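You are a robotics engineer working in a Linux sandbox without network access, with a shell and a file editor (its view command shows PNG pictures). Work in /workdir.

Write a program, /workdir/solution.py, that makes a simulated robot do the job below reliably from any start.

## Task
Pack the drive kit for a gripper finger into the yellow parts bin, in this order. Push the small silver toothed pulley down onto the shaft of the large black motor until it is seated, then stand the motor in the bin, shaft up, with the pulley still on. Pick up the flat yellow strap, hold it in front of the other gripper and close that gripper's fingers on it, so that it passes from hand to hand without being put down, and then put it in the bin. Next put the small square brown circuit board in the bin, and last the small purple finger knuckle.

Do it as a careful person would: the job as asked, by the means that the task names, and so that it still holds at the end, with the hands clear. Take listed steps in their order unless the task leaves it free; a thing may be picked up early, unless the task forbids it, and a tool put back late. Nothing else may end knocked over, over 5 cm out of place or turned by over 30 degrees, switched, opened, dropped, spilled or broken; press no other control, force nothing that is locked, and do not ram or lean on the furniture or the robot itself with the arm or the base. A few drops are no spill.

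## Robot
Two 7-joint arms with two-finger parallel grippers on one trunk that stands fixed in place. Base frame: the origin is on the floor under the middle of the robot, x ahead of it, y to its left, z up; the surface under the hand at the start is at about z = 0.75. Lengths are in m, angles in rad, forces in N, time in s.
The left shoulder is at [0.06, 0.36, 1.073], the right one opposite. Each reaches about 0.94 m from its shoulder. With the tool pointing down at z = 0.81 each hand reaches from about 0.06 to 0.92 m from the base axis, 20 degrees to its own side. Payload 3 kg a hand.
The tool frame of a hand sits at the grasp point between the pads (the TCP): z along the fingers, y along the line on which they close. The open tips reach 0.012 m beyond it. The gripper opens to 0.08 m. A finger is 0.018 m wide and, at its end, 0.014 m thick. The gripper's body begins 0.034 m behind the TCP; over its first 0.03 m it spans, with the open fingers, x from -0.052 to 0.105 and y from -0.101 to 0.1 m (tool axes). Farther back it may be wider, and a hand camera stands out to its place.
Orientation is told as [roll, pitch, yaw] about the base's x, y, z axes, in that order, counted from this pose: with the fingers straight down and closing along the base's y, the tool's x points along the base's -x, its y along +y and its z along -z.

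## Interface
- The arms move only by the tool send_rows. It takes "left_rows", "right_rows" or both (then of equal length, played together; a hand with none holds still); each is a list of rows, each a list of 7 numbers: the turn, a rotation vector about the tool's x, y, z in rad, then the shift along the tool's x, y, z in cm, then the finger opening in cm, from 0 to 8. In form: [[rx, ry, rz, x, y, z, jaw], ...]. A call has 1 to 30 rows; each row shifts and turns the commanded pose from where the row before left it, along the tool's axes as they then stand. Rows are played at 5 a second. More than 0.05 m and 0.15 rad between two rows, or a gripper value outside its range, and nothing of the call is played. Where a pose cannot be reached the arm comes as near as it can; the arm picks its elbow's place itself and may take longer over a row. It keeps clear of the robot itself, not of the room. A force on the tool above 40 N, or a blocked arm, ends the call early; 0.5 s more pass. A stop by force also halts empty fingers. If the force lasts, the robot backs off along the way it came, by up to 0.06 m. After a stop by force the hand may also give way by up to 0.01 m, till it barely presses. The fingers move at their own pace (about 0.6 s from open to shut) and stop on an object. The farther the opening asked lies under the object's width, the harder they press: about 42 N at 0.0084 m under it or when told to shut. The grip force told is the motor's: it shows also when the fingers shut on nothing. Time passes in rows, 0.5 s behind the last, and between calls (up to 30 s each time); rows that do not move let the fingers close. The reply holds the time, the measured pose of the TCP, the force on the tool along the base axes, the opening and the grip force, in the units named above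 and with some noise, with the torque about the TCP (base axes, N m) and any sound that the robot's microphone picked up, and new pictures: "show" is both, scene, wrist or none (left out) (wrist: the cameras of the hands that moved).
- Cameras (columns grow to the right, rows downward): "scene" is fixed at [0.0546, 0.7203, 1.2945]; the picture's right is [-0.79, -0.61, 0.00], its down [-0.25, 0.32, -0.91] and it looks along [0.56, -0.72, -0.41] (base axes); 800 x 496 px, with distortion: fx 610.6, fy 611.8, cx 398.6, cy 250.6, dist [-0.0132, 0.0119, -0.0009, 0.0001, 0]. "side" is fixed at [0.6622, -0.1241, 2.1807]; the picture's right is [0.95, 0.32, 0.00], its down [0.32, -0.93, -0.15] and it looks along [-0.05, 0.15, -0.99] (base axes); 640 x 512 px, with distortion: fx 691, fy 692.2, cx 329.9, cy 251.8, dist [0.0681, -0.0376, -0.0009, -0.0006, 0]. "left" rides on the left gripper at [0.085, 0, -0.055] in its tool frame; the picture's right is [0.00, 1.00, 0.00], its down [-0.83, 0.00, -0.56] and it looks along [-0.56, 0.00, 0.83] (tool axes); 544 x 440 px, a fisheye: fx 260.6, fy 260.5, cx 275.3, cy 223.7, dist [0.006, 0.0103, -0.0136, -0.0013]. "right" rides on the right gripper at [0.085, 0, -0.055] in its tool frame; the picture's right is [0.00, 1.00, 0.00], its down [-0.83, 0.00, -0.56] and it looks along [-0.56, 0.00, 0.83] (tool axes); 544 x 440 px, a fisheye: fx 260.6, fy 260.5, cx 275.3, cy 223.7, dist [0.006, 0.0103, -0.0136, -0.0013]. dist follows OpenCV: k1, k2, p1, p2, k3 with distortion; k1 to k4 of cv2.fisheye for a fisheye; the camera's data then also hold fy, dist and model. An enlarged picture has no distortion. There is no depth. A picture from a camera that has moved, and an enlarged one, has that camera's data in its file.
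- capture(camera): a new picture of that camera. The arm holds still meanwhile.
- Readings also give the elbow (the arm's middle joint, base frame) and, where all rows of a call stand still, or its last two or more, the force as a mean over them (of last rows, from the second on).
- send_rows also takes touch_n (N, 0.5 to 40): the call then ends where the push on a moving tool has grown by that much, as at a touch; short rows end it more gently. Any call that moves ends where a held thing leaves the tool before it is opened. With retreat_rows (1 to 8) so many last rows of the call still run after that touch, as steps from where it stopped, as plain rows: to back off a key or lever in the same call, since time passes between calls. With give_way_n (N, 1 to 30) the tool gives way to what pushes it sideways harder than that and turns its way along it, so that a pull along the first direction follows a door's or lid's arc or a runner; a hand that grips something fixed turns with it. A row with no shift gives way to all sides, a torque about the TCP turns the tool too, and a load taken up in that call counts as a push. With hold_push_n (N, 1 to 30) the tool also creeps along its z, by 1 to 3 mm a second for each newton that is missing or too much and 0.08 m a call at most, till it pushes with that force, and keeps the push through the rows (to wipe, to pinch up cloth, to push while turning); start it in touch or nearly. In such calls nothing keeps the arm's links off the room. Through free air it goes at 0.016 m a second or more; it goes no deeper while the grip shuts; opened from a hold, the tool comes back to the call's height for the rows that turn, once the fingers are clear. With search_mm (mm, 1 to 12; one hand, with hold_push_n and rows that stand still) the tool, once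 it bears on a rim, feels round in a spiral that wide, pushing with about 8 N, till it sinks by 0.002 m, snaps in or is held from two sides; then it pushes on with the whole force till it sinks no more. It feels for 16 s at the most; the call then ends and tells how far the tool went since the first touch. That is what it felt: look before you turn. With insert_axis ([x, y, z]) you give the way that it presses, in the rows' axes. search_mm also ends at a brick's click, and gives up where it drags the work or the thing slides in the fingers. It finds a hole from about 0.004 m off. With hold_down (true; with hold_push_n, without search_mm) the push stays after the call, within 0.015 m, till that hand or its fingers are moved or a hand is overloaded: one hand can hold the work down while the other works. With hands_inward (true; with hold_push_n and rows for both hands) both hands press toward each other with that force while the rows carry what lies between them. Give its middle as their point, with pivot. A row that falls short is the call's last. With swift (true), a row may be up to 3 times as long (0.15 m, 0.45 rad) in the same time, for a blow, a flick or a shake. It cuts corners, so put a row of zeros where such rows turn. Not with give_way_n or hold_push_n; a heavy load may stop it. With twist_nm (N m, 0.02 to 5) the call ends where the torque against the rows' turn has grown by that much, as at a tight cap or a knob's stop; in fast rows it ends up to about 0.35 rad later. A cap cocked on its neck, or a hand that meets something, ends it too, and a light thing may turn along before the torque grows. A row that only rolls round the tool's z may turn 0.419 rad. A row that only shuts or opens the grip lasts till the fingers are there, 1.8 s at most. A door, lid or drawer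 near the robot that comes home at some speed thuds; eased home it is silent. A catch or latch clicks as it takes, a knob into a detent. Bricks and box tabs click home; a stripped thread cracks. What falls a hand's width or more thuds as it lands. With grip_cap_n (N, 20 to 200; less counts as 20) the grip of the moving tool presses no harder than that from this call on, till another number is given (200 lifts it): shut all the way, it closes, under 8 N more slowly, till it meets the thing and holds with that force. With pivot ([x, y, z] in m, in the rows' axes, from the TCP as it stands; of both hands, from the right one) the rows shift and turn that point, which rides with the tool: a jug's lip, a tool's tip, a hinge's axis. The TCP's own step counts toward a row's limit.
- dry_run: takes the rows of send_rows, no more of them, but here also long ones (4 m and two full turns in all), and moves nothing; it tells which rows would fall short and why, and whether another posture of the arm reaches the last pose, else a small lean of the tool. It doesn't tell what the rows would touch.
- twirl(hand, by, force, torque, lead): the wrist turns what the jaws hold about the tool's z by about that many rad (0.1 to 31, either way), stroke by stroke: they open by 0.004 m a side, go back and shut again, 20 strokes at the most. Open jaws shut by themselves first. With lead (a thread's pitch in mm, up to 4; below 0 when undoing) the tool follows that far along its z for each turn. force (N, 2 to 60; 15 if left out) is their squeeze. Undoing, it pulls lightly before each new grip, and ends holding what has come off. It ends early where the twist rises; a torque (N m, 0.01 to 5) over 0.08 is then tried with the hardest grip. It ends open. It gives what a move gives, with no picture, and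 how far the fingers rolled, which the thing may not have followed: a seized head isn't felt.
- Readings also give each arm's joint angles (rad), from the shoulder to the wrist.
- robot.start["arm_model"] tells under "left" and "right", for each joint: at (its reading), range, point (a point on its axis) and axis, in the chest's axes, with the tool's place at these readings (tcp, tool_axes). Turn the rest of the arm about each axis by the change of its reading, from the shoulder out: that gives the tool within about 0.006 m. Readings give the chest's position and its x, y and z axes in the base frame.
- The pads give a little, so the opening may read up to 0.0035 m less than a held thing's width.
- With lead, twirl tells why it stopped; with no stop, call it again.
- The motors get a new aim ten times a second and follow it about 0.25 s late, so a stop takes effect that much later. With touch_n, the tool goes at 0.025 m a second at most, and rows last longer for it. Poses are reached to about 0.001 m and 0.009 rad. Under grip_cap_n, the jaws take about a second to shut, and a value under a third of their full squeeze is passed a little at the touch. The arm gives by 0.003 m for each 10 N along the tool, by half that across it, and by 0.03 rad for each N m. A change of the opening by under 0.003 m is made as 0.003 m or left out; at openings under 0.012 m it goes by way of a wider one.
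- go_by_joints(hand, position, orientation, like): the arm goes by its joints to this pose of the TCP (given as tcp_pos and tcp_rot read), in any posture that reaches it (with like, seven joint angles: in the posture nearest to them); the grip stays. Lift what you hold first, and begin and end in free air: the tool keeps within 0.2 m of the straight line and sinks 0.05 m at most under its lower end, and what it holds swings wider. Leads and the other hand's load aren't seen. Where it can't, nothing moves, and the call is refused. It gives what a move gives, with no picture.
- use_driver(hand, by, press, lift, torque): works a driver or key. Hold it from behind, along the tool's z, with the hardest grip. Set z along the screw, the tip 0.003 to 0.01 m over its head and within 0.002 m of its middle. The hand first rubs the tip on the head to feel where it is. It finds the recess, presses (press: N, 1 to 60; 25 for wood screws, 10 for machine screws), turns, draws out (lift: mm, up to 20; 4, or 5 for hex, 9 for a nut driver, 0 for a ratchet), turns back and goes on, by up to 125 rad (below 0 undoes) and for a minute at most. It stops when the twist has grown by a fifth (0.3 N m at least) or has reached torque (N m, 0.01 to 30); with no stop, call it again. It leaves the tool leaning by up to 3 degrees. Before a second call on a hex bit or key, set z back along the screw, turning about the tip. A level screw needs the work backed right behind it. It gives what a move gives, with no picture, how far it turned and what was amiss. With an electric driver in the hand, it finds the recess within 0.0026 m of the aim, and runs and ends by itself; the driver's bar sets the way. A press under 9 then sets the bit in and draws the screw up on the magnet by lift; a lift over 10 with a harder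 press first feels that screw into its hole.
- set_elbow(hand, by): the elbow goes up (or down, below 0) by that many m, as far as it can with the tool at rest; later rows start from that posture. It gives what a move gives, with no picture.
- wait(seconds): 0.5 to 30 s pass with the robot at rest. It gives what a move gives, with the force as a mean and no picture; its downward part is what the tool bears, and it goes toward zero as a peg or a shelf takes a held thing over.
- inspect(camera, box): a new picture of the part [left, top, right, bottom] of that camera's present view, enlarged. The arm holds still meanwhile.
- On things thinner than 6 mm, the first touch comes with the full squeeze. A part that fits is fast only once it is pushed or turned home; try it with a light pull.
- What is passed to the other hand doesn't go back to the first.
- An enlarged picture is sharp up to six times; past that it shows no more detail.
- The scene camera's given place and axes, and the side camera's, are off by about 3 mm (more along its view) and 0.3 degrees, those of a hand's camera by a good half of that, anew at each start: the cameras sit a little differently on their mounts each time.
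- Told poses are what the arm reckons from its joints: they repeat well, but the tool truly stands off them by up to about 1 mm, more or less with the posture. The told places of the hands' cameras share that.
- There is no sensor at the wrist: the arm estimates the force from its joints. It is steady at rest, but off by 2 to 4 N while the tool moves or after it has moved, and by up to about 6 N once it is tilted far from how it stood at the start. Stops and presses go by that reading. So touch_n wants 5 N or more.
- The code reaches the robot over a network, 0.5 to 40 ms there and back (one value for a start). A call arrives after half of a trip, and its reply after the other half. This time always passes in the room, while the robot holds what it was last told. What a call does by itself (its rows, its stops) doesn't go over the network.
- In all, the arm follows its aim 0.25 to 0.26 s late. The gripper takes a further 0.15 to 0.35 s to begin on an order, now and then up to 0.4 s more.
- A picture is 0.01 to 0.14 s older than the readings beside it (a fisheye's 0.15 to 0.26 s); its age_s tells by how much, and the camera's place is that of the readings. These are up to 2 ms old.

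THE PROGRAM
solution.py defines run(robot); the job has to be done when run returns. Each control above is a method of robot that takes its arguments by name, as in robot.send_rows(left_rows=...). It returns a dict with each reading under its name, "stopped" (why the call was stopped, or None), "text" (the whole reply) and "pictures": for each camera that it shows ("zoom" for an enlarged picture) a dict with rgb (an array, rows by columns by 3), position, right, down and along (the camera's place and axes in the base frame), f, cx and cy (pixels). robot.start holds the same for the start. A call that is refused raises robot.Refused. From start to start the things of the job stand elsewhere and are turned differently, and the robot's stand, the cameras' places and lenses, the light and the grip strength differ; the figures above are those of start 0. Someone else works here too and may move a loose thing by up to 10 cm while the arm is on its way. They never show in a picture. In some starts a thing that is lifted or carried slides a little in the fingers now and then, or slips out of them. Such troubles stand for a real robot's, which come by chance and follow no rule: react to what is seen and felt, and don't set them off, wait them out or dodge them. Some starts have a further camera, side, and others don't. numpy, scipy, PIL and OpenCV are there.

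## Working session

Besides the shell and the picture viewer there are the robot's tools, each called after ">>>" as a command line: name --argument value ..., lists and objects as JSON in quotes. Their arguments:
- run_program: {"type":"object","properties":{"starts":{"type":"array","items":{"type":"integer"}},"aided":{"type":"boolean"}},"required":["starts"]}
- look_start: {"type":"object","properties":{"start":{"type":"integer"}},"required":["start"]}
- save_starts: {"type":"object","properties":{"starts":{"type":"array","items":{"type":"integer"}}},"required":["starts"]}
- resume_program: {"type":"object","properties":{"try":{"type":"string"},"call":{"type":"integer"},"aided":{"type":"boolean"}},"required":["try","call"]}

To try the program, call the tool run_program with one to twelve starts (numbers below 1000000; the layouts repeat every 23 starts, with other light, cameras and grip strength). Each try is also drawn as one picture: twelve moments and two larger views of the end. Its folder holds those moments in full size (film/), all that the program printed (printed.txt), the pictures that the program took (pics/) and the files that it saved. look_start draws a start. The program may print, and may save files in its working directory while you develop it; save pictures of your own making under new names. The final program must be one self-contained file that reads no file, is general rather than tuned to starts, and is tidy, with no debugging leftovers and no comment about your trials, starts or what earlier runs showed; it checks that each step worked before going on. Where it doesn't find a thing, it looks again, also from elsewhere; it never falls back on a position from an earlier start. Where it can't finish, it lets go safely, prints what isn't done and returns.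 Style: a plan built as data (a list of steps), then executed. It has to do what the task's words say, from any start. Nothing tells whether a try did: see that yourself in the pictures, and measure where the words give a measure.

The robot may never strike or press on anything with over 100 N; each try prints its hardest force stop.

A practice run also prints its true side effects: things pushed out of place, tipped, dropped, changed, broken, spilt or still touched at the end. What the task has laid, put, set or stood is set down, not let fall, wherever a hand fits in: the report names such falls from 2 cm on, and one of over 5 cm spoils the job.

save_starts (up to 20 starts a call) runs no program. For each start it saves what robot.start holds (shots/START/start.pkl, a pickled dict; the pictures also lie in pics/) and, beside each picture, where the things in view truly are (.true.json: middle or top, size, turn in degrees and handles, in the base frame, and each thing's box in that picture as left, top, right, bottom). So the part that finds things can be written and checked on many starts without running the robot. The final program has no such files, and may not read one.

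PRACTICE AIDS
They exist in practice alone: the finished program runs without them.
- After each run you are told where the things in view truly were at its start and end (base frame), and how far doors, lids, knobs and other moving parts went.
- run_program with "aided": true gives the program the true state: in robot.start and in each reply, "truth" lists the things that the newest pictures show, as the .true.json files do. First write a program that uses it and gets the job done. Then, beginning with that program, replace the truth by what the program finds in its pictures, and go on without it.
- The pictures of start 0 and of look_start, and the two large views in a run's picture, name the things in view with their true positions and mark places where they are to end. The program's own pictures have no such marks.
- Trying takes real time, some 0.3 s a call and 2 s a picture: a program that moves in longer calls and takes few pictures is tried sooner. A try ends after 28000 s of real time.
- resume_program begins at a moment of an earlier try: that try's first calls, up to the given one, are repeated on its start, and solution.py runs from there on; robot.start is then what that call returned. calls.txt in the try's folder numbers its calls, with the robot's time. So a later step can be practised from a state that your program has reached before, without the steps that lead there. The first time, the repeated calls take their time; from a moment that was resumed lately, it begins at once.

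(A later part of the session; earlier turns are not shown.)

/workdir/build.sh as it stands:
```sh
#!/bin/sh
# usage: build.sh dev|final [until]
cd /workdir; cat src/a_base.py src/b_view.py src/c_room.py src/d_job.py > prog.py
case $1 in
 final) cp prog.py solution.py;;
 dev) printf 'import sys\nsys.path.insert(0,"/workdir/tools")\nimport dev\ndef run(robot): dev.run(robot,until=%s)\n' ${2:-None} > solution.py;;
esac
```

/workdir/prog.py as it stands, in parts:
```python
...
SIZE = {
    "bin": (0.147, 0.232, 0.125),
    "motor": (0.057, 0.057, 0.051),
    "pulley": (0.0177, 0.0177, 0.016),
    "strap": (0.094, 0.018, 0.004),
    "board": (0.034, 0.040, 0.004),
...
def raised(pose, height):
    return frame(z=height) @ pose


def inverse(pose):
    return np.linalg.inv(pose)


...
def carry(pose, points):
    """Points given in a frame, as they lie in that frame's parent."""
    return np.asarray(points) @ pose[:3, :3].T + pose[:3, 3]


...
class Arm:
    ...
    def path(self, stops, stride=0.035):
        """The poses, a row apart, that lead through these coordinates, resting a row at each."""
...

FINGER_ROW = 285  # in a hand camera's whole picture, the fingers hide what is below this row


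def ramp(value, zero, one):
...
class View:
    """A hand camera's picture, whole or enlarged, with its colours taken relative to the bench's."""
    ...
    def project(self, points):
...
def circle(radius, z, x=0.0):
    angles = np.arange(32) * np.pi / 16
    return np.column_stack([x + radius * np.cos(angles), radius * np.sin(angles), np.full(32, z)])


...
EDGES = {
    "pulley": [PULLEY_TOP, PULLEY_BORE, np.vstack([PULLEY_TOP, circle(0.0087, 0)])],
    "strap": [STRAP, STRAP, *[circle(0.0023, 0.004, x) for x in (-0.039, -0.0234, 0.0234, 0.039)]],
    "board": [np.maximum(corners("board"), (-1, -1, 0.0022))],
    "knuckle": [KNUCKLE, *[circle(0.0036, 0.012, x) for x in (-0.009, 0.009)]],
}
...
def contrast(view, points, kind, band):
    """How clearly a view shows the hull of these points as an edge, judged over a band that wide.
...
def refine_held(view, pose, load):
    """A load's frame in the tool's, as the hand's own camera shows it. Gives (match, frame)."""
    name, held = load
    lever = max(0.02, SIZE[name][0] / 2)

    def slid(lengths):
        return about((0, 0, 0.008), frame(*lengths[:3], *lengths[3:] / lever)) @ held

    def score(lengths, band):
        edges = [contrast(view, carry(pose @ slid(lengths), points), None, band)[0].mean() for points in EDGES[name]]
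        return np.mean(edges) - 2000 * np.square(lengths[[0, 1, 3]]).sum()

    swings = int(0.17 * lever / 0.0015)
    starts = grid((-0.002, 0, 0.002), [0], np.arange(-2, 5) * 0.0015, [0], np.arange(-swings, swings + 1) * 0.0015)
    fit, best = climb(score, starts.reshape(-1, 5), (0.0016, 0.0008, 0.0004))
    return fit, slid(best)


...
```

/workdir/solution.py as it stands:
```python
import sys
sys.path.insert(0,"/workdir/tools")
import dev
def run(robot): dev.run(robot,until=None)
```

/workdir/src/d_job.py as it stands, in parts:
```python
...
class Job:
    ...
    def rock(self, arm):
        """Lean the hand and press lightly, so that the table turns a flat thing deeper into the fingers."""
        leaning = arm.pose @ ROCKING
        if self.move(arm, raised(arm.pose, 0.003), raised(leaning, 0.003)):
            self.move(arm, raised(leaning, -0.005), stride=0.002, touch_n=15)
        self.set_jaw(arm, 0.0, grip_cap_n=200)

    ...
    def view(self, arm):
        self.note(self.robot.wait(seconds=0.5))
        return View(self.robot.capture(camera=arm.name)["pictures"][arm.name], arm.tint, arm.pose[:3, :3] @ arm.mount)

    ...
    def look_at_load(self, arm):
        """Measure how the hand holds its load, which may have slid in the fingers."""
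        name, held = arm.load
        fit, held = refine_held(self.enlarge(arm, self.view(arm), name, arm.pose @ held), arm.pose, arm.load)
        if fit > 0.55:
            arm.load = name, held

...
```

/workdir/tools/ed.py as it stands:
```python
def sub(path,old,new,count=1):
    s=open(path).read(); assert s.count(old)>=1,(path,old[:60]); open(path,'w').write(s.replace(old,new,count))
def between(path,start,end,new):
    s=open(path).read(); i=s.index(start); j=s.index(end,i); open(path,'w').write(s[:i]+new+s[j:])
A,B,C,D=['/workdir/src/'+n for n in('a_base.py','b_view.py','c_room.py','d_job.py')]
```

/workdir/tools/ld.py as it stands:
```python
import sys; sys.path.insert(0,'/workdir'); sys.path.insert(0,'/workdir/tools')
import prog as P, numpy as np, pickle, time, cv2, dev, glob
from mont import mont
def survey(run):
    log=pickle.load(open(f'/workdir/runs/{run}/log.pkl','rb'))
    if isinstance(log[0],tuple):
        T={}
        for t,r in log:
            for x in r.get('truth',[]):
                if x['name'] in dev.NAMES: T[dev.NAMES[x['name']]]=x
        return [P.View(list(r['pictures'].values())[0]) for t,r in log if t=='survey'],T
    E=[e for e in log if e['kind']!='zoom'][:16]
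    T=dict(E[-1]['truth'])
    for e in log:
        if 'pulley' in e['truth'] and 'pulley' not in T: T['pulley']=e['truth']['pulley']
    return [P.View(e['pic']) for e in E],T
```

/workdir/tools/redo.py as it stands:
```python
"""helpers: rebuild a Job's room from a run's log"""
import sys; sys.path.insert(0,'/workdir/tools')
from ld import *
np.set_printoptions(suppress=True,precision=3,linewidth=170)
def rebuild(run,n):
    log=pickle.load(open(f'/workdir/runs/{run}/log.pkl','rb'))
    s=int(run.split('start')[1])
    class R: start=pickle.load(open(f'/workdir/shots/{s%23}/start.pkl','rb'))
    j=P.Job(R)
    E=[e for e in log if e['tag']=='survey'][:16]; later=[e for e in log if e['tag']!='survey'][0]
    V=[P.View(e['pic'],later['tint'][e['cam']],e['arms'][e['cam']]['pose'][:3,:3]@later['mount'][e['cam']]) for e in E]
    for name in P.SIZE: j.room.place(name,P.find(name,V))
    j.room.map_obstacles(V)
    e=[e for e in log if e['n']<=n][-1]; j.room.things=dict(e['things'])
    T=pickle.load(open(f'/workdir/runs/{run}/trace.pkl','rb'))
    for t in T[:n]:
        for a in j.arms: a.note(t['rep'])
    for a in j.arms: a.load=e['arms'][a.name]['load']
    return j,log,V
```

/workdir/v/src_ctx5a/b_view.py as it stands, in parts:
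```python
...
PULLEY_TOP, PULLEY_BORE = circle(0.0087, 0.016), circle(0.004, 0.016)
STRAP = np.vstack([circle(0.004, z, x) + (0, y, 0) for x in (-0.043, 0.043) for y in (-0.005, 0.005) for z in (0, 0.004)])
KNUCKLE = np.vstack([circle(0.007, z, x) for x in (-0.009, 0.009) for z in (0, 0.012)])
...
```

```bash
cd /workdir && python - <<'E'
import sys; sys.path.insert(0,'tools')
from ed import *
sub(B,'''    lever = max(0.02, SIZE[name][0] / 2)

''','''    lever = max(0.02, SIZE[name][0] / 2)
    view.limit[1] = min(view.limit[1], view.project(carry(pose, BODY_EDGE))[1])

''')
sub(B,'''        edges = [contrast(view, carry(pose @ slid(lengths), points), None, band)[0].mean() for points in EDGES[name]]
        return np.mean(edges) - 2000 * np.square(lengths[[0, 1, 3]]).sum()
''','''        parts = [contrast(view, carry(pose @ slid(lengths), points), None, band) for points in EDGES[name]]
        steps, shown = np.mean(parts, (0, 2))
        return steps / max(shown, 0.5) - 2000 * np.square(lengths[[0, 1, 3]]).sum()
''')
sub(B,'''FINGER_ROW = 285  # in a hand camera's whole picture, the fingers hide what is below this row
''','''FINGER_ROW = 285                # in a hand camera's whole picture, the fingers hide what is below this row
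BODY_EDGE = (0.02, 0, -0.032)   # in the tool's frame: past this edge the gripper's body hides a load
''')
sub(D,"        if fit > 0.55:\n","        if fit > 0.68:\n")
sub(D,"raised(leaning, -0.005), stride=0.002, touch_n=15","raised(leaning, -0.002), stride=0.0015, touch_n=12")
E
./build.sh dev; python - <<'E'
import sys; sys.path.insert(0,'/workdir/tools')
from redo import *
for run in ('020_start5','019_start18'):
    log=pickle.load(open(f'/workdir/runs/{run}/log.pkl','rb'))
    for e in [e for e in log if e['tag']=='load strap' and e['kind']=='zoom'][:4]:
        a=e['arms'][e['cam']]; v=P.View(e['pic'],e['tint'][e['cam']],a['pose'][:3,:3]@e['mount'][e['cam']])
        fit,h=P.refine_held(v,a['pose'],a['load']); n='strap'
        err=(P.carry(h,(0,0,P.SIZE[n][2]/2))-P.carry(P.inverse(a['pose']),e['truth'][n]['centre']))*1000
        print(run,round(fit,2),err,np.degrees(np.arctan2(h[0,2],-h[2,2])),v.limit/v.size)
E
```

```text
020_start5 0.79 [-0.92  0.83  0.73] 0.4895127595114751 [0.998 0.79 ]
020_start5 0.83 [-1.557  1.062  3.156] 24.55170650941813 [0.998 0.594]
020_start5 0.87 [-2.389  0.178  2.286] 22.559342884621678 [0.998 0.61 ]
019_start18 0.82 [-0.986  1.144  2.448] 25.548529568301625 [0.998 0.619]
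019_start18 0.72 [-0.844 -0.245  0.676] 0.5505885566644128 [0.998 0.842]
019_start18 0.8 [-0.412 -1.834  0.208] 0.8732912119481328 [0.998 0.989]
019_start18 0.8 [ 0.112 -1.827  0.4  ] 0.6220429912567101 [0.998 0.989]
```

```bash
cd /workdir && python - <<'E'
import sys; sys.path.insert(0,'/workdir/tools')
from redo import *
L=[]
for run in ('020_start5','020_start18','019_start18','019_start49','020_start112','020_start113','019_start8','020_start111','019_start52'):
    log=pickle.load(open(f'/workdir/runs/{run}/log.pkl','rb'))
    L+=[e for e in log if e['tag']=='load strap' and e['kind']=='zoom'][:2]
for x,y,r in((.043,.005,.004),(.043,.0047,.004),(.0425,.0045,.004),(.044,.0057,.003)):
    S=np.vstack([P.circle(r, z, a) + (0, b, 0) for a in (-x, x) for b in (-y, y) for z in (0, 0.004)]); P.EDGES['strap'][:2]=[S,S]; R=[]
    for e in L:
        a=e['arms'][e['cam']]; v=P.View(e['pic'],e['tint'][e['cam']],a['pose'][:3,:3]@e['mount'][e['cam']])
        fit,h=P.refine_held(v,a['pose'],a['load']); n='strap'
        R.append([fit,*(P.carry(h,(0,0,P.SIZE[n][2]/2))-P.carry(P.inverse(a['pose']),e['truth'][n]['centre']))*1000])
    print(x,y,r,np.mean(R,0),np.std(R,0))
E
```

```text
0.043 0.005 0.004 [ 0.792 -0.497  0.4    0.941] [0.032 0.897 0.733 1.077]
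0.043 0.0047 0.004 [0.796 0.348 0.406 0.041] [0.033 0.915 0.733 0.796]
0.0425 0.0045 0.004 [ 0.79   1.261  0.399 -0.74 ] [0.035 1.046 0.728 0.91 ]
0.044 0.0057 0.003 [0.788 0.188 0.408 0.218] [0.034 0.958 0.736 0.834]
```

```bash
cd /workdir && sed -i 's/for y in (-0.005, 0.005) for z in (0, 0.004)/for y in (-0.0047, 0.0047) for z in (0, 0.004)/' src/b_view.py && ./build.sh final && python -c "import solution" && wc -l solution.py
```

```text
1410 solution.py
```

>>> run_program --starts '[200,201,202,203,204,205,206,207,208,209]'

```text
start 200: the program ran to its end; ended at 371 s after 213 calls; force stops 0; side effects: none; picture: runs/021_start200/film.png
truly, at the start (base frame, m): large stepper motor shaft middle [0.614, -0.302, 0.809], turned to -0.0 degrees (shut 0.0, open 360.0); large stepper motor middle [0.618, -0.299, 0.775], turned 33.0 degrees; spares bin top [0.683, 0.166, 0.754], turned 67.0 degrees; yellow motor strap middle [0.565, -0.166, 0.752], turned 100.0 degrees; parts bin middle [0.683, 0.166, 0.812], turned 67.0 degrees; brown prototype board middle [0.547, -0.055, 0.752], turned -51.0 degrees; small purple finger knuckle middle [0.445, -0.017, 0.756], turned -125.0 degrees; boom forearm middle [0.667, -0.458, 1.056], turned to 0.0 degrees (shut 0.0, open 25.0); boom signal wire middle [0.685, -0.383, 0.98]; boom servo wire middle [0.697, -0.388, 0.966]; boom upper link middle [0.662, -0.489, 0.987], turned to -0.0 degrees (shut 0.0, open 20.0); boom video cable middle [0.731, -0.394, 0.98]; camera head lead middle [0.776, -0.362, 1.01]; camera head middle [0.793, -0.313, 1.034], turned to 0.0 degrees (shut 0.0, open 40.0); lens focus ring middle [0.822, -0.277, 1.041], turned to 0.0 degrees (shut 0.0, open 120.0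); press lever middle [0.766, 0.48, 1.031], turned to -0.0 degrees (shut 0.0, open 125.0)
truly, at the end (base frame, m): large stepper motor shaft middle [0.684, 0.141, 0.813], turned to 0.1 degrees (shut 0.0, open 360.0); large stepper motor middle [0.68, 0.142, 0.779], turned 157.0 degrees; spares bin top [0.683, 0.166, 0.754], turned 67.0 degrees; yellow motor strap middle [0.746, 0.155, 0.756], turned -110.0 degrees; parts bin middle [0.683, 0.166, 0.812], turned 67.0 degrees; brown prototype board middle [0.761, 0.174, 0.76], turned -26.0 degrees; small purple finger knuckle middle [0.732, 0.185, 0.761], turned -110.0 degrees; boom forearm middle [0.667, -0.458, 1.056], turned to 0.0 degrees (shut 0.0, open 25.0); boom upper link middle [0.662, -0.489, 0.987], turned to -0.0 degrees (shut 0.0, open 20.0); bottle cap middle [0.46, -0.75, 0.966], turned 90.0 degrees; boom signal wire middle [0.685, -0.383, 0.98]; boom servo wire middle [0.697, -0.388, 0.966]; boom video cable middle [0.731, -0.394, 0.98]; water bottle middle [0.46, -0.75, 0.854], turned 90.0 degrees; press lever middle [0.766, 0.48, 1.031], turned to -0.0 degrees (shut 0.0, open 125.0)
truly, parts that move: large stepper motor shaft turns from 0 (shut) to 360 (open) degrees: -0 at the start, -0 to 0.1 on the way, 0.1 at the end; boom forearm turns from 0 (shut) to 25 (open) degrees: 0 at the start, 0 to 0 on the way, 0 at the end; boom upper link turns from 0 (shut) to 20 (open) degrees: -0 at the start, -0 to -0 on the way, -0 at the end; camera head turns from 0 (shut) to 40 (open) degrees: 0 at the start, 0 to 0 on the way, 0 at the end; lens focus ring turns from 0 (shut) to 120 (open) degrees: 0 at the start, 0 to 0 on the way, 0 at the end; press lever turns from 0 (shut) to 125 (open) degrees: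 -0 at the start, -0 to -0 on the way, -0 at the end; boom turntable turns from 0 (shut) to 20 (open) degrees: -0 at the start, -0 to -0 on the way, -0 at the end; press ram slides from 0 (shut) to 34 (open) mm: 0 at the start, 0 to 0 on the way, 0 at the end
done: survey the bench
done: slide the pulley onto the motor's shaft
done: press the pulley home
done: stand the motor in the bin
done: pass the strap from hand to hand
done: put the strap in the bin
done: put the circuit board in the bin
done: put the knuckle in the bin

start 201: the program ran to its end; ended at 419 s after 222 calls; force stops 0; side effects: none; picture: runs/021_start201/film.png
truly, at the start (base frame, m): large stepper motor shaft middle [0.709, -0.078, 0.809], turned to 0.0 degrees (shut 0.0, open 360.0); large stepper motor middle [0.712, -0.081, 0.775], turned -48.0 degrees; spares bin top [0.665, 0.126, 0.754], turned -2.0 degrees; yellow motor strap middle [0.595, -0.13, 0.752], turned 30.0 degrees; parts bin middle [0.665, 0.126, 0.812], turned -2.0 degrees; brown prototype board middle [0.51, -0.064, 0.752], turned 166.0 degrees; small purple finger knuckle middle [0.428, 0.037, 0.756], turned 15.0 degrees; boom forearm middle [0.667, -0.358, 1.056], turned to 0.0 degrees (shut 0.0, open 25.0); boom signal wire middle [0.685, -0.283, 0.98]; boom servo wire middle [0.697, -0.288, 0.966]; boom upper link middle [0.662, -0.389, 0.987], turned to -0.0 degrees (shut 0.0, open 20.0); boom video cable middle [0.731, -0.294, 0.98]; camera head lead middle [0.776, -0.262, 1.01]; camera head middle [0.793, -0.214, 1.034], turned to 0.0 degrees (shut 0.0, open 40.0); lens focus ring middle [0.822, -0.177, 1.041], turned to 0.0 degrees (shut 0.0, open 120.0); boom turntable middle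 [0.707, -0.299, 0.852], turned to -0.0 degrees (shut 0.0, open 20.0)
truly, at the end (base frame, m): large stepper motor shaft middle [0.642, 0.115, 0.813], turned to 0.0 degrees (shut 0.0, open 360.0); large stepper motor middle [0.637, 0.115, 0.779], turned 178.0 degrees; spares bin top [0.665, 0.126, 0.754], turned -2.0 degrees; yellow motor strap middle [0.675, 0.064, 0.756], turned -1.0 degrees; parts bin middle [0.665, 0.126, 0.812], turned -2.0 degrees; brown prototype board middle [0.699, 0.062, 0.76], turned 89.0 degrees; small purple finger knuckle middle [0.697, 0.071, 0.768], turned 177.0 degrees; bottle cap middle [0.46, -0.65, 0.966], turned 90.0 degrees; boom forearm middle [0.667, -0.358, 1.056], turned to 0.0 degrees (shut 0.0, open 25.0); boom upper link middle [0.662, -0.389, 0.987], turned to -0.0 degrees (shut 0.0, open 20.0); water bottle middle [0.46, -0.65, 0.854], turned 90.0 degrees; boom signal wire middle [0.685, -0.283, 0.98]; boom servo wire middle [0.697, -0.288, 0.966]
truly, parts that move: large stepper motor shaft turns from 0 (shut) to 360 (open) degrees: 0 at the start, 0 to 0 on the way, 0 at the end; boom forearm turns from 0 (shut) to 25 (open) degrees: 0 at the start, 0 to 0 on the way, 0 at the end; boom upper link turns from 0 (shut) to 20 (open) degrees: -0 at the start, -0 to -0 on the way, -0 at the end; camera head turns from 0 (shut) to 40 (open) degrees: 0 at the start, 0 to 0 on the way, 0 at the end; lens focus ring turns from 0 (shut) to 120 (open) degrees: 0 at the start, 0 to 0 on the way, 0 at the end; boom turntable turns from 0 (shut) to 20 (open) degrees: -0 at the start, -0 to -0 on the way, -0 at the end; press lever turns from 0 (shut) to 125 (open) degrees: -0 at the start, -0 to -0 on the way, -0 at the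 end
done: survey the bench
done: slide the pulley onto the motor's shaft
done: press the pulley home
done: stand the motor in the bin
done: pass the strap from hand to hand
done: put the strap in the bin
done: put the circuit board in the bin
done: put the knuckle in the bin

start 202: the program ran to its end; ended at 486 s after 245 calls; force stops 1, the hardest at 40 N; side effects: none; picture: runs/021_start202/film.png
truly, at the start (base frame, m): large stepper motor shaft middle [0.411, -0.077, 0.809], turned to 0.0 degrees (shut 0.0, open 360.0); large stepper motor middle [0.413, -0.073, 0.775], turned 66.0 degrees; spares bin top [0.657, 0.046, 0.754], turned -55.0 degrees; yellow motor strap middle [0.572, -0.17, 0.752], turned -114.0 degrees; parts bin middle [0.657, 0.046, 0.812], turned -55.0 degrees; brown prototype board middle [0.596, -0.372, 0.752], turned -127.0 degrees; small purple finger knuckle middle [0.663, 0.294, 0.756], turned 174.0 degrees; boom forearm middle [0.667, -0.458, 1.056], turned to 0.0 degrees (shut 0.0, open 25.0); boom signal wire middle [0.685, -0.383, 0.98]; boom servo wire middle [0.697, -0.388, 0.966]; boom video cable middle [0.731, -0.394, 0.98]; camera head middle [0.793, -0.313, 1.034], turned to 0.0 degrees (shut 0.0, open 40.0); camera head lead middle [0.776, -0.362, 1.01]; boom upper link middle [0.662, -0.489, 0.987], turned to -0.0 degrees (shut 0.0, open 20.0); lens focus ring middle [0.822, -0.277, 1.041], turned to 0.0 degrees (shut 0.0, open 120.0); boom turntable middle [0.707, -0.399, 0.852], turned to -0.0 degrees (shut 0.0, open 20.0)
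truly, at the end (base frame, m): large stepper motor shaft middle [0.633, 0.059, 0.813], turned to -0.1 degrees (shut 0.0, open 360.0); large stepper motor middle [0.629, 0.056, 0.779], turned -145.0 degrees; spares bin top [0.657, 0.046, 0.754], turned -55.0 degrees; yellow motor strap middle [0.607, 0.0, 0.756], turned -56.0 degrees; parts bin middle [0.657, 0.046, 0.812], turned -55.0 degrees; brown prototype board middle [0.618, -0.026, 0.76], turned -160.0 degrees; small purple finger knuckle middle [0.615, -0.011, 0.768], turned -53.0 degrees; boom forearm middle [0.667, -0.458, 1.056], turned to 0.0 degrees (shut 0.0, open 25.0); boom upper link middle [0.662, -0.489, 0.987], turned to -0.0 degrees (shut 0.0, open 20.0); bottle cap middle [0.46, -0.75, 0.966], turned 90.0 degrees; boom signal wire middle [0.685, -0.383, 0.98]; boom servo wire middle [0.697, -0.388, 0.966]; boom video cable middle [0.731, -0.394, 0.98]; water bottle middle [0.46, -0.75, 0.854], turned 90.0 degrees; press lever middle [0.766, 0.48, 1.031], turned to -0.0 degrees (shut 0.0, open 125.0)
truly, parts that move: large stepper motor shaft turns from 0 (shut) to 360 (open) degrees: 0 at the start, -0.1 to 0 on the way, -0.1 at the end; boom forearm turns from 0 (shut) to 25 (open) degrees: 0 at the start, 0 to 0 on the way, 0 at the end; camera head turns from 0 (shut) to 40 (open) degrees: 0 at the start, 0 to 0 on the way, 0 at the end; boom upper link turns from 0 (shut) to 20 (open) degrees: -0 at the start, -0 to -0 on the way, -0 at the end; lens focus ring turns from 0 (shut) to 120 (open) degrees: 0 at the start, 0 to 0 on the way, 0 at the end; boom turntable turns from 0 (shut) to 20 (open) degrees: -0 at the start, -0 to -0 on the way, -0 at the end; press lever turns from 0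 (shut) to 125 (open) degrees: -0 at the start, -0 to -0 on the way, -0 at the end; press ram slides from 0 (shut) to 34 (open) mm: 0 at the start, 0 to 0 on the way, 0 at the end
done: survey the bench
done: slide the pulley onto the motor's shaft
done: press the pulley home
done: stand the motor in the bin
done: pass the strap from hand to hand
done: put the strap in the bin
done: put the circuit board in the bin
done: put the knuckle in the bin

start 203: the program ran to its end; ended at 455 s after 232 calls; force stops 0; side effects: none; picture: runs/021_start203/film.png
truly, at the start (base frame, m): large stepper motor shaft middle [0.514, -0.27, 0.809], turned to 0.0 degrees (shut 0.0, open 360.0); large stepper motor middle [0.514, -0.274, 0.775], turned -96.0 degrees; spares bin top [0.749, 0.189, 0.754], turned -90.0 degrees; yellow motor strap middle [0.68, -0.174, 0.752], turned 87.0 degrees; parts bin middle [0.749, 0.189, 0.812], turned -90.0 degrees; brown prototype board middle [0.752, -0.073, 0.752], turned 71.0 degrees; small purple finger knuckle middle [0.703, -0.017, 0.756], turned 170.0 degrees; boom forearm middle [0.767, -0.458, 1.056], turned to 0.0 degrees (shut 0.0, open 25.0); boom signal wire middle [0.785, -0.383, 0.98]; boom servo wire middle [0.797, -0.388, 0.966]; boom upper link middle [0.762, -0.489, 0.987], turned to -0.0 degrees (shut 0.0, open 20.0); boom video cable middle [0.831, -0.394, 0.98]; camera head middle [0.893, -0.313, 1.034], turned to 0.0 degrees (shut 0.0, open 40.0); camera head lead middle [0.876, -0.362, 1.01]; lens focus ring middle [0.922, -0.277, 1.041], turned to 0.0 degrees (shut 0.0, open 120.0); boom turntable middle [0.807, -0.399, 0.852], turned to -0.0 degrees (shut 0.0, open 20.0)
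truly, at the end (base frame, m): large stepper motor shaft middle [0.74, 0.219, 0.813], turned to -0.0 degrees (shut 0.0, open 360.0); large stepper motor middle [0.744, 0.219, 0.779], turned 0.0 degrees; spares bin top [0.749, 0.189, 0.754], turned -90.0 degrees; yellow motor strap middle [0.687, 0.174, 0.756], turned 91.0 degrees; parts bin middle [0.749, 0.189, 0.812], turned -90.0 degrees; brown prototype board middle [0.69, 0.15, 0.76], turned -11.0 degrees; small purple finger knuckle middle [0.678, 0.138, 0.768], turned 111.0 degrees; bottle cap middle [0.56, -0.75, 0.966], turned 90.0 degrees; boom forearm middle [0.767, -0.458, 1.056], turned to 0.0 degrees (shut 0.0, open 25.0); boom upper link middle [0.762, -0.489, 0.987], turned to -0.0 degrees (shut 0.0, open 20.0)
truly, parts that move: large stepper motor shaft turns from 0 (shut) to 360 (open) degrees: 0 at the start, 0 to 0 on the way, -0 at the end; boom forearm turns from 0 (shut) to 25 (open) degrees: 0 at the start, 0 to 0 on the way, 0 at the end; boom upper link turns from 0 (shut) to 20 (open) degrees: -0 at the start, -0 to -0 on the way, -0 at the end; camera head turns from 0 (shut) to 40 (open) degrees: 0 at the start, 0 to 0 on the way, 0 at the end; lens focus ring turns from 0 (shut) to 120 (open) degrees: 0 at the start, 0 to 0 on the way, 0 at the end; boom turntable turns from 0 (shut) to 20 (open) degrees: -0 at the start, -0 to -0 on the way, -0 at the end; press lever turns from 0 (shut) to 125 (open) degrees: -0 at the start, -0 to -0 on the way, -0 at the end; press ram slides from 0 (shut) to 34 (open) mm: 0 at the start, 0 to 0 on the way, 0 at the end
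done: survey the bench
done: slide the pulley onto the motor's shaft
done: press the pulley home
done: stand the motor in the bin
done: pass the strap from hand to hand
done: put the strap in the bin
done: put the circuit board in the bin
done: put the knuckle in the bin

start 204: the program ran to its end; ended at 390 s after 218 calls; force stops 0; side effects: none; picture: runs/021_start204/film.png
truly, at the start (base frame, m): large stepper motor shaft middle [0.511, -0.196, 0.809], turned to 0.0 degrees (shut 0.0, open 360.0); large stepper motor middle [0.514, -0.199, 0.775], turned -45.0 degrees; spares bin top [0.704, 0.177, 0.754], turned -137.0 degrees; yellow motor strap middle [0.574, -0.09, 0.752], turned 158.0 degrees; parts bin middle [0.704, 0.177, 0.812], turned -137.0 degrees; brown prototype board middle [0.447, 0.013, 0.752], turned 75.0 degrees; small purple finger knuckle middle [0.598, -0.003, 0.756], turned -179.0 degrees; boom forearm middle [0.717, -0.358, 1.056], turned to 0.0 degrees (shut 0.0, open 25.0); boom signal wire middle [0.735, -0.283, 0.98]; boom upper link middle [0.712, -0.389, 0.987], turned to -0.0 degrees (shut 0.0, open 20.0); boom servo wire middle [0.747, -0.288, 0.966]; black cable clip middle [0.534, 0.012, 0.755], turned 63.0 degrees; boom video cable middle [0.781, -0.294, 0.98]; camera head lead middle [0.826, -0.262, 1.01]; camera head middle [0.843, -0.213, 1.034], turned to 0.0 degrees (shut 0.0, open 40.0); lens focus ring middle [0.872, -0.177, 1.041], turned to 0.0 degrees (shut 0.0, open 120.0)
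truly, at the end (base frame, m): large stepper motor shaft middle [0.714, 0.205, 0.813], turned to -0.1 degrees (shut 0.0, open 360.0); large stepper motor middle [0.717, 0.208, 0.779], turned 43.0 degrees; spares bin top [0.704, 0.177, 0.754], turned -137.0 degrees; yellow motor strap middle [0.652, 0.219, 0.756], turned 43.0 degrees; parts bin middle [0.704, 0.177, 0.812], turned -137.0 degrees; brown prototype board middle [0.63, 0.203, 0.76], turned 127.0 degrees; small purple finger knuckle middle [0.637, 0.198, 0.768], turned -136.0 degrees; bottle cap middle [0.51, -0.65, 0.966], turned 90.0 degrees; water bottle middle [0.51, -0.65, 0.854], turned 90.0 degrees; boom forearm middle [0.717, -0.358, 1.056], turned to 0.0 degrees (shut 0.0, open 25.0); boom upper link middle [0.712, -0.389, 0.987], turned to -0.0 degrees (shut 0.0, open 20.0)
truly, parts that move: large stepper motor shaft turns from 0 (shut) to 360 (open) degrees: 0 at the start, -0.1 to 0 on the way, -0.1 at the end; boom forearm turns from 0 (shut) to 25 (open) degrees: 0 at the start, 0 to 0 on the way, 0 at the end; boom upper link turns from 0 (shut) to 20 (open) degrees: -0 at the start, -0 to -0 on the way, -0 at the end; camera head turns from 0 (shut) to 40 (open) degrees: 0 at the start, 0 to 0 on the way, 0 at the end; lens focus ring turns from 0 (shut) to 120 (open) degrees: 0 at the start, 0 to 0 on the way, 0 at the end; press lever turns from 0 (shut) to 125 (open) degrees: -0 at the start, -0 to -0 on the way, -0 at the end; boom turntable turns from 0 (shut) to 20 (open) degrees: -0 at the start, -0 to 0.1 on the way, 0.1 at the end; press ram slides from 0 (shut) to 34 (open) mm: 0 at the start, 0 to 0 on the way, 0 at the end
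done: survey the bench
slide the pulley onto the motor's shaft: the pulley slipped out of the left hand
done: slide the pulley onto the motor's shaft
done: press the pulley home
done: stand the motor in the bin
done: pass the strap from hand to hand
done: put the strap in the bin
done: put the circuit board in the bin
done: put the knuckle in the bin

start 205: the program ran to its end; ended at 427 s after 227 calls; force stops 0; side effects: none; picture: runs/021_start205/film.png
truly, at the start (base frame, m): large stepper motor shaft middle [0.586, -0.031, 0.809], turned to -0.0 degrees (shut 0.0, open 360.0); large stepper motor middle [0.582, -0.03, 0.775], turned 171.0 degrees; spares bin top [0.657, 0.176, 0.754], turned -72.0 degrees; yellow motor strap middle [0.649, -0.151, 0.752], turned -6.0 degrees; parts bin middle [0.657, 0.176, 0.812], turned -72.0 degrees; brown prototype board middle [0.5, -0.224, 0.752], turned 137.0 degrees; small purple finger knuckle middle [0.492, 0.374, 0.756], turned -48.0 degrees; boom forearm middle [0.667, -0.408, 1.056], turned to 0.0 degrees (shut 0.0, open 25.0); boom signal wire middle [0.685, -0.333, 0.98]; boom servo wire middle [0.697, -0.338, 0.966]; boom video cable middle [0.731, -0.344, 0.98]; camera head lead middle [0.776, -0.312, 1.01]; boom upper link middle [0.662, -0.439, 0.987], turned to -0.0 degrees (shut 0.0, open 20.0); camera head middle [0.793, -0.263, 1.034], turned to 0.0 degrees (shut 0.0, open 40.0); lens focus ring middle [0.822, -0.227, 1.041], turned to 0.0 degrees (shut 0.0, open 120.0); boom turntable middle [0.707, -0.349, 0.852], turned to -0.0 degrees (shut 0.0, open 20.0)
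truly, at the end (base frame, m): large stepper motor shaft middle [0.636, 0.205, 0.813], turned to -0.2 degrees (shut 0.0, open 360.0); large stepper motor middle [0.631, 0.203, 0.779], turned -162.0 degrees; spares bin top [0.657, 0.176, 0.754], turned -72.0 degrees; yellow motor strap middle [0.593, 0.155, 0.756], turned -72.0 degrees; parts bin middle [0.657, 0.176, 0.812], turned -72.0 degrees; brown prototype board middle [0.605, 0.135, 0.76], turned 10.0 degrees; small purple finger knuckle middle [0.612, 0.121, 0.768], turned 111.0 degrees; bottle cap middle [0.46, -0.7, 0.966], turned 90.0 degrees; boom forearm middle [0.667, -0.408, 1.056], turned to 0.0 degrees (shut 0.0, open 25.0); boom upper link middle [0.662, -0.439, 0.987], turned to -0.0 degrees (shut 0.0, open 20.0); water bottle middle [0.46, -0.7, 0.854], turned 90.0 degrees; boom signal wire middle [0.685, -0.333, 0.98]; boom servo wire middle [0.697, -0.338, 0.966]; boom video cable middle [0.731, -0.344, 0.98]; press lever middle [0.766, 0.53, 1.031], turned to -0.0 degrees (shut 0.0, open 125.0)
truly, parts that move: large stepper motor shaft turns from 0 (shut) to 360 (open) degrees: -0 at the start, -0.2 to -0 on the way, -0.2 at the end; boom forearm turns from 0 (shut) to 25 (open) degrees: 0 at the start, 0 to 0 on the way, 0 at the end; boom upper link turns from 0 (shut) to 20 (open) degrees: -0 at the start, -0 to -0 on the way, -0 at the end; camera head turns from 0 (shut) to 40 (open) degrees: 0 at the start, 0 to 0 on the way, 0 at the end; lens focus ring turns from 0 (shut) to 120 (open) degrees: 0 at the start, 0 to 0 on the way, 0 at the end; boom turntable turns from 0 (shut) to 20 (open) degrees: -0 at the start, -0 to -0 on the way, -0 at the end; press lever turns from 0 (shut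) to 125 (open) degrees: -0 at the start, -0 to -0 on the way, -0 at the end; press ram slides from 0 (shut) to 34 (open) mm: 0 at the start, 0 to 0 on the way, 0 at the end
done: survey the bench
done: slide the pulley onto the motor's shaft
done: press the pulley home
done: stand the motor in the bin
done: pass the strap from hand to hand
done: put the strap in the bin
put the circuit board in the bin: the board slipped out of the left hand
done: put the circuit board in the bin
done: put the knuckle in the bin

start 206: the program ran to its end; ended at 437 s after 228 calls; force stops 0; side effects: none; picture: runs/021_start206/film.png
truly, at the start (base frame, m): large stepper motor shaft middle [0.609, 0.05, 0.809], turned to 0.0 degrees (shut 0.0, open 360.0); large stepper motor middle [0.613, 0.051, 0.775], turned 9.0 degrees; spares bin top [0.745, 0.125, 0.754], turned 2.0 degrees; yellow motor strap middle [0.561, -0.23, 0.752], turned -100.0 degrees; parts bin middle [0.745, 0.125, 0.812], turned 2.0 degrees; brown prototype board middle [0.454, 0.084, 0.752], turned 74.0 degrees; small purple finger knuckle middle [0.398, 0.303, 0.756], turned -90.0 degrees; camera head middle [0.793, -0.214, 1.034], turned to 0.0 degrees (shut 0.0, open 40.0); lens focus ring middle [0.822, -0.177, 1.041], turned to 0.0 degrees (shut 0.0, open 120.0); boom signal wire middle [0.685, -0.283, 0.98]; camera head lead middle [0.776, -0.262, 1.01]; boom servo wire middle [0.697, -0.288, 0.966]; boom video cable middle [0.731, -0.294, 0.98]; boom forearm middle [0.667, -0.358, 1.056], turned to 0.0 degrees (shut 0.0, open 25.0); boom upper link middle [0.662, -0.389, 0.987], turned to -0.0 degrees (shut 0.0, open 20.0); boom turntable middle [0.707, -0.299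, 0.852], turned to -0.0 degrees (shut 0.0, open 20.0)
truly, at the end (base frame, m): large stepper motor shaft middle [0.733, 0.112, 0.813], turned to -0.0 degrees (shut 0.0, open 360.0); large stepper motor middle [0.738, 0.112, 0.779], turned 2.0 degrees; spares bin top [0.745, 0.125, 0.754], turned 2.0 degrees; yellow motor strap middle [0.764, 0.069, 0.756], turned 3.0 degrees; parts bin middle [0.745, 0.125, 0.812], turned 2.0 degrees; brown prototype board middle [0.788, 0.062, 0.76], turned -93.0 degrees; small purple finger knuckle middle [0.789, 0.066, 0.768], turned 6.0 degrees; bottle cap middle [0.46, -0.65, 0.966], turned 90.0 degrees; boom forearm middle [0.667, -0.358, 1.056], turned to 0.0 degrees (shut 0.0, open 25.0); boom upper link middle [0.662, -0.389, 0.987], turned to -0.0 degrees (shut 0.0, open 20.0); water bottle middle [0.46, -0.65, 0.854], turned 90.0 degrees; boom signal wire middle [0.685, -0.283, 0.98]; boom video cable middle [0.731, -0.294, 0.98]
truly, parts that move: large stepper motor shaft turns from 0 (shut) to 360 (open) degrees: 0 at the start, 0 to 0 on the way, -0 at the end; camera head turns from 0 (shut) to 40 (open) degrees: 0 at the start, 0 to 0 on the way, 0 at the end; lens focus ring turns from 0 (shut) to 120 (open) degrees: 0 at the start, 0 to 0 on the way, 0 at the end; boom forearm turns from 0 (shut) to 25 (open) degrees: 0 at the start, 0 to 0 on the way, 0 at the end; boom upper link turns from 0 (shut) to 20 (open) degrees: -0 at the start, -0 to -0 on the way, -0 at the end; boom turntable turns from 0 (shut) to 20 (open) degrees: -0 at the start, -0 to -0 on the way, -0 at the end; press lever turns from 0 (shut) to 125 (open) degrees: -0 at the start, -0 to -0 on the way, -0 at the end; parts scale tare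 button slides from 0 (shut) to 2 (open) mm: -0 at the start, -0 to -0 on the way, -0 at the end
done: survey the bench
done: slide the pulley onto the motor's shaft
done: press the pulley home
done: stand the motor in the bin
done: pass the strap from hand to hand
done: put the strap in the bin
done: put the circuit board in the bin
done: put the knuckle in the bin

start 207: the program ran to its end; ended at 450 s after 227 calls; force stops 0; side effects: none; picture: runs/021_start207/film.png
truly, at the start (base frame, m): large stepper motor shaft middle [0.777, -0.031, 0.809], turned to 0.0 degrees (shut 0.0, open 360.0); large stepper motor middle [0.773, -0.03, 0.775], turned 175.0 degrees; spares bin top [0.687, 0.218, 0.754], turned -155.0 degrees; yellow motor strap middle [0.627, -0.178, 0.752], turned 31.0 degrees; parts bin middle [0.687, 0.218, 0.812], turned -155.0 degrees; brown prototype board middle [0.719, -0.204, 0.752], turned 22.0 degrees; small purple finger knuckle middle [0.514, 0.197, 0.756], turned -119.0 degrees; boom forearm middle [0.717, -0.358, 1.056], turned to 0.0 degrees (shut 0.0, open 25.0); boom upper link middle [0.712, -0.389, 0.987], turned to -0.0 degrees (shut 0.0, open 20.0); boom signal wire middle [0.735, -0.283, 0.98]; boom servo wire middle [0.747, -0.288, 0.966]; boom video cable middle [0.781, -0.294, 0.98]; camera head lead middle [0.826, -0.262, 1.01]; camera head middle [0.843, -0.213, 1.034], turned to 0.0 degrees (shut 0.0, open 40.0); boom turntable middle [0.757, -0.299, 0.852], turned to -0.0 degrees (shut 0.0, open 20.0); lens focus ring middle [0.872, -0.177, 1.041], turned to 0.0 degrees (shut 0.0, open 120.0)
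truly, at the end (base frame, m): large stepper motor shaft middle [0.712, 0.244, 0.813], turned to 0.0 degrees (shut 0.0, open 360.0); large stepper motor middle [0.708, 0.242, 0.779], turned -155.0 degrees; spares bin top [0.687, 0.218, 0.754], turned -155.0 degrees; yellow motor strap middle [0.647, 0.274, 0.756], turned 26.0 degrees; parts bin middle [0.687, 0.218, 0.812], turned -155.0 degrees; brown prototype board middle [0.639, 0.249, 0.758], turned 116.0 degrees; small purple finger knuckle middle [0.639, 0.261, 0.768], turned -157.0 degrees; bottle cap middle [0.51, -0.65, 0.966], turned 90.0 degrees; water bottle middle [0.51, -0.65, 0.854], turned 90.0 degrees; boom forearm middle [0.717, -0.358, 1.056], turned to 0.0 degrees (shut 0.0, open 25.0); boom upper link middle [0.712, -0.389, 0.987], turned to -0.0 degrees (shut 0.0, open 20.0)
truly, parts that move: large stepper motor shaft turns from 0 (shut) to 360 (open) degrees: 0 at the start, 0 to 0 on the way, 0 at the end; boom forearm turns from 0 (shut) to 25 (open) degrees: 0 at the start, 0 to 0 on the way, 0 at the end; boom upper link turns from 0 (shut) to 20 (open) degrees: -0 at the start, -0 to -0 on the way, -0 at the end; camera head turns from 0 (shut) to 40 (open) degrees: 0 at the start, 0 to 0 on the way, 0 at the end; boom turntable turns from 0 (shut) to 20 (open) degrees: -0 at the start, -0 to -0 on the way, 0 at the end; lens focus ring turns from 0 (shut) to 120 (open) degrees: 0 at the start, 0 to 0 on the way, 0 at the end; press lever turns from 0 (shut) to 125 (open) degrees: -0 at the start, -0 to -0 on the way, -0 at the end; press ram slides from 0 (shut) to 34 (open) mm: 0 at the start, 0 to 0 on the way, 0 at the end
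done: survey the bench
done: slide the pulley onto the motor's shaft
done: press the pulley home
done: stand the motor in the bin
done: pass the strap from hand to hand
done: put the strap in the bin
done: put the circuit board in the bin
done: put the knuckle in the bin

start 208: the program ran to its end; ended at 478 s after 273 calls; force stops 0; side effects: none; picture: runs/021_start208/film.png
truly, at the start (base frame, m): large stepper motor shaft middle [0.462, -0.207, 0.809], turned to -0.0 degrees (shut 0.0, open 360.0); large stepper motor middle [0.466, -0.205, 0.775], turned 20.0 degrees; spares bin top [0.732, 0.146, 0.754], turned -118.0 degrees; yellow motor strap middle [0.596, -0.195, 0.752], turned 56.0 degrees; parts bin middle [0.732, 0.146, 0.812], turned -118.0 degrees; brown prototype board middle [0.712, -0.149, 0.752], turned 44.0 degrees; small purple finger knuckle middle [0.72, 0.351, 0.756], turned -163.0 degrees; boom forearm middle [0.717, -0.358, 1.056], turned to 0.0 degrees (shut 0.0, open 25.0); boom signal wire middle [0.735, -0.283, 0.98]; boom servo wire middle [0.747, -0.288, 0.966]; boom upper link middle [0.712, -0.389, 0.987], turned to -0.0 degrees (shut 0.0, open 20.0); boom video cable middle [0.781, -0.294, 0.98]; camera head lead middle [0.826, -0.262, 1.01]; camera head middle [0.843, -0.214, 1.034], turned to 0.0 degrees (shut 0.0, open 40.0); lens focus ring middle [0.872, -0.177, 1.041], turned to 0.0 degrees (shut 0.0, open 120.0); boom turntable middle [0.757, -0.299, 0.852], turned to -0.0 degrees (shut 0.0, open 20.0)
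truly, at the end (base frame, m): large stepper motor shaft middle [0.733, 0.172, 0.813], turned to 0.3 degrees (shut 0.0, open 360.0); large stepper motor middle [0.735, 0.176, 0.779], turned 61.0 degrees; spares bin top [0.732, 0.146, 0.754], turned -118.0 degrees; yellow motor strap middle [0.671, 0.164, 0.756], turned 64.0 degrees; parts bin middle [0.732, 0.146, 0.812], turned -118.0 degrees; brown prototype board middle [0.665, 0.142, 0.76], turned 146.0 degrees; small purple finger knuckle middle [0.664, 0.146, 0.768], turned -114.0 degrees; bottle cap middle [0.51, -0.65, 0.966], turned 90.0 degrees; water bottle middle [0.51, -0.65, 0.854], turned 90.0 degrees; boom forearm middle [0.717, -0.358, 1.056], turned to 0.0 degrees (shut 0.0, open 25.0); boom upper link middle [0.712, -0.389, 0.987], turned to -0.0 degrees (shut 0.0, open 20.0)
truly, parts that move: large stepper motor shaft turns from 0 (shut) to 360 (open) degrees: -0 at the start, -0 to 0.3 on the way, 0.3 at the end; boom forearm turns from 0 (shut) to 25 (open) degrees: 0 at the start, 0 to 0 on the way, 0 at the end; boom upper link turns from 0 (shut) to 20 (open) degrees: -0 at the start, -0 to -0 on the way, -0 at the end; camera head turns from 0 (shut) to 40 (open) degrees: 0 at the start, 0 to 0 on the way, 0 at the end; lens focus ring turns from 0 (shut) to 120 (open) degrees: 0 at the start, 0 to 0 on the way, 0 at the end; boom turntable turns from 0 (shut) to 20 (open) degrees: -0 at the start, -0 to -0 on the way, -0 at the end; press lever turns from 0 (shut) to 125 (open) degrees: -0 at the start, -0 to -0 on the way, -0 at the end; press ram slides from 0 (shut) to 34 (open) mm: 0 at the start, 0 to 0 on the way, 0 at the end
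done: survey the bench
done: slide the pulley onto the motor's shaft
done: press the pulley home
stand the motor in the bin: the motor slipped out of the left hand
done: stand the motor in the bin
done: pass the strap from hand to hand
done: put the strap in the bin
done: put the circuit board in the bin
done: put the knuckle in the bin

start 209: the program ran to its end; ended at 402 s after 221 calls; force stops 0; side effects: none; picture: runs/021_start209/film.png
truly, at the start (base frame, m): large stepper motor shaft middle [0.554, -0.31, 0.809], turned to 0.0 degrees (shut 0.0, open 360.0); large stepper motor middle [0.551, -0.307, 0.775], turned 141.0 degrees; spares bin top [0.786, 0.012, 0.754], turned -158.0 degrees; yellow motor strap middle [0.714, -0.262, 0.752], turned 121.0 degrees; parts bin middle [0.786, 0.012, 0.812], turned -158.0 degrees; brown prototype board middle [0.528, -0.194, 0.752], turned -99.0 degrees; small purple finger knuckle middle [0.793, 0.209, 0.756], turned 103.0 degrees; boom forearm middle [0.767, -0.458, 1.056], turned to 0.0 degrees (shut 0.0, open 25.0); boom upper link middle [0.762, -0.489, 0.987], turned to -0.0 degrees (shut 0.0, open 20.0); boom signal wire middle [0.785, -0.383, 0.98]; boom servo wire middle [0.797, -0.388, 0.966]; boom video cable middle [0.831, -0.394, 0.98]; bottle cap middle [0.56, -0.75, 0.966], turned 90.0 degrees; camera head lead middle [0.876, -0.362, 1.01]; boom turntable middle [0.807, -0.399, 0.852], turned to -0.0 degrees (shut 0.0, open 20.0); camera head middle [0.893, -0.314, 1.034], turned to 0.0 degrees (shut 0.0, open 40.0)
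truly, at the end (base frame, m): large stepper motor shaft middle [0.761, 0.016, 0.813], turned to -0.0 degrees (shut 0.0, open 360.0); large stepper motor middle [0.759, 0.02, 0.779], turned 112.0 degrees; spares bin top [0.786, 0.012, 0.754], turned -158.0 degrees; yellow motor strap middle [0.769, 0.081, 0.756], turned 21.0 degrees; parts bin middle [0.786, 0.012, 0.812], turned -158.0 degrees; brown prototype board middle [0.798, 0.072, 0.759], turned -66.0 degrees; small purple finger knuckle middle [0.789, 0.083, 0.769], turned 20.0 degrees; bottle cap middle [0.56, -0.75, 0.966], turned 90.0 degrees; boom forearm middle [0.767, -0.458, 1.056], turned to 0.0 degrees (shut 0.0, open 25.0); boom upper link middle [0.762, -0.489, 0.987], turned to -0.0 degrees (shut 0.0, open 20.0)
truly, parts that move: large stepper motor shaft turns from 0 (shut) to 360 (open) degrees: 0 at the start, 0 to 0 on the way, -0 at the end; boom forearm turns from 0 (shut) to 25 (open) degrees: 0 at the start, 0 to 0 on the way, 0 at the end; boom upper link turns from 0 (shut) to 20 (open) degrees: -0 at the start, -0 to -0 on the way, -0 at the end; boom turntable turns from 0 (shut) to 20 (open) degrees: -0 at the start, -0 to -0 on the way, -0 at the end; camera head turns from 0 (shut) to 40 (open) degrees: 0 at the start, 0 to 0 on the way, 0 at the end; press lever turns from 0 (shut) to 125 (open) degrees: -0 at the start, -0 to -0 on the way, -0 at the end; lens focus ring turns from 0 (shut) to 120 (open) degrees: 0 at the start, 0 to 0 on the way, 0 at the end; parts scale tare button slides from 0 (shut) to 2 (open) mm: -0 at the start, -0 to -0 on the way, -0 at the end
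done: survey the bench
done: slide the pulley onto the motor's shaft
done: press the pulley home
done: stand the motor in the bin
done: pass the strap from hand to hand
done: put the strap in the bin
done: put the circuit board in the bin
done: put the knuckle in the bin
```

```bash
cd /workdir && cp solution.py v/good_021.py && cp -r src v/src_021 && python - <<'E'
import glob,cv2,numpy as np
ims=[]
for s in range(200,210):
    f=sorted(glob.glob(f'runs/021_start{s}/pics/*.png'))[-1]; im=cv2.imread(f)[:330,110:440]; cv2.putText(im,str(s),(3,20),0,.7,(0,0,255),2); ims.append(im)
ims+=[ims[0]*0]*2
cv2.imwrite('v/a.png',np.vstack([np.hstack(ims[i:i+4]) for i in(0,4,8)]))
E
sed -n 84,104p runs/021_start208/calls.txt | tr '\n' ';'; ls runs/021_start208/pics | sed -n 20,60p | tr '\n' ' '
```

```text
84 123.2 s send_rows;85 124.3 s wait;86 124.3 s capture;87 124.3 s inspect;88 130.3 s send_rows;89 131.4 s wait;90 131.4 s capture;91 131.4 s inspect;92 133.4 s send_rows;93 134.4 s send_rows;94 138.7 s send_rows;95 140.6 s send_rows;96 142.4 s send_rows;97 143.7 s send_rows;98 147.9 s send_rows;99 148.9 s wait;100 148.9 s capture;101 151.0 s send_rows;102 157.5 s send_rows;103 158.2 s send_rows;104 160.5 s send_rows;018_right.png 022_left.json 022_left.png 024_right.json 024_right.png 028_left.json 028_left.png 030_right.json 030_right.png 034_left.json 034_left.png 036_right.json 036_right.png 039_left.json 039_left.png 041_right.json 041_right.png 045_left.json 045_left.png 048_right.json 048_right.png 053_left.json 053_left.png 054_zoom.json 054_zoom.png 065_left.json 065_left.png 066_zoom.json 066_zoom.png 069_left.json 069_left.png 070_zoom.json 070_zoom.png 073_left.json 073_left.png 074_zoom.json 074_zoom.png 084_left.json 084_left.png 085_zoom.json 085_zoom.png 
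```

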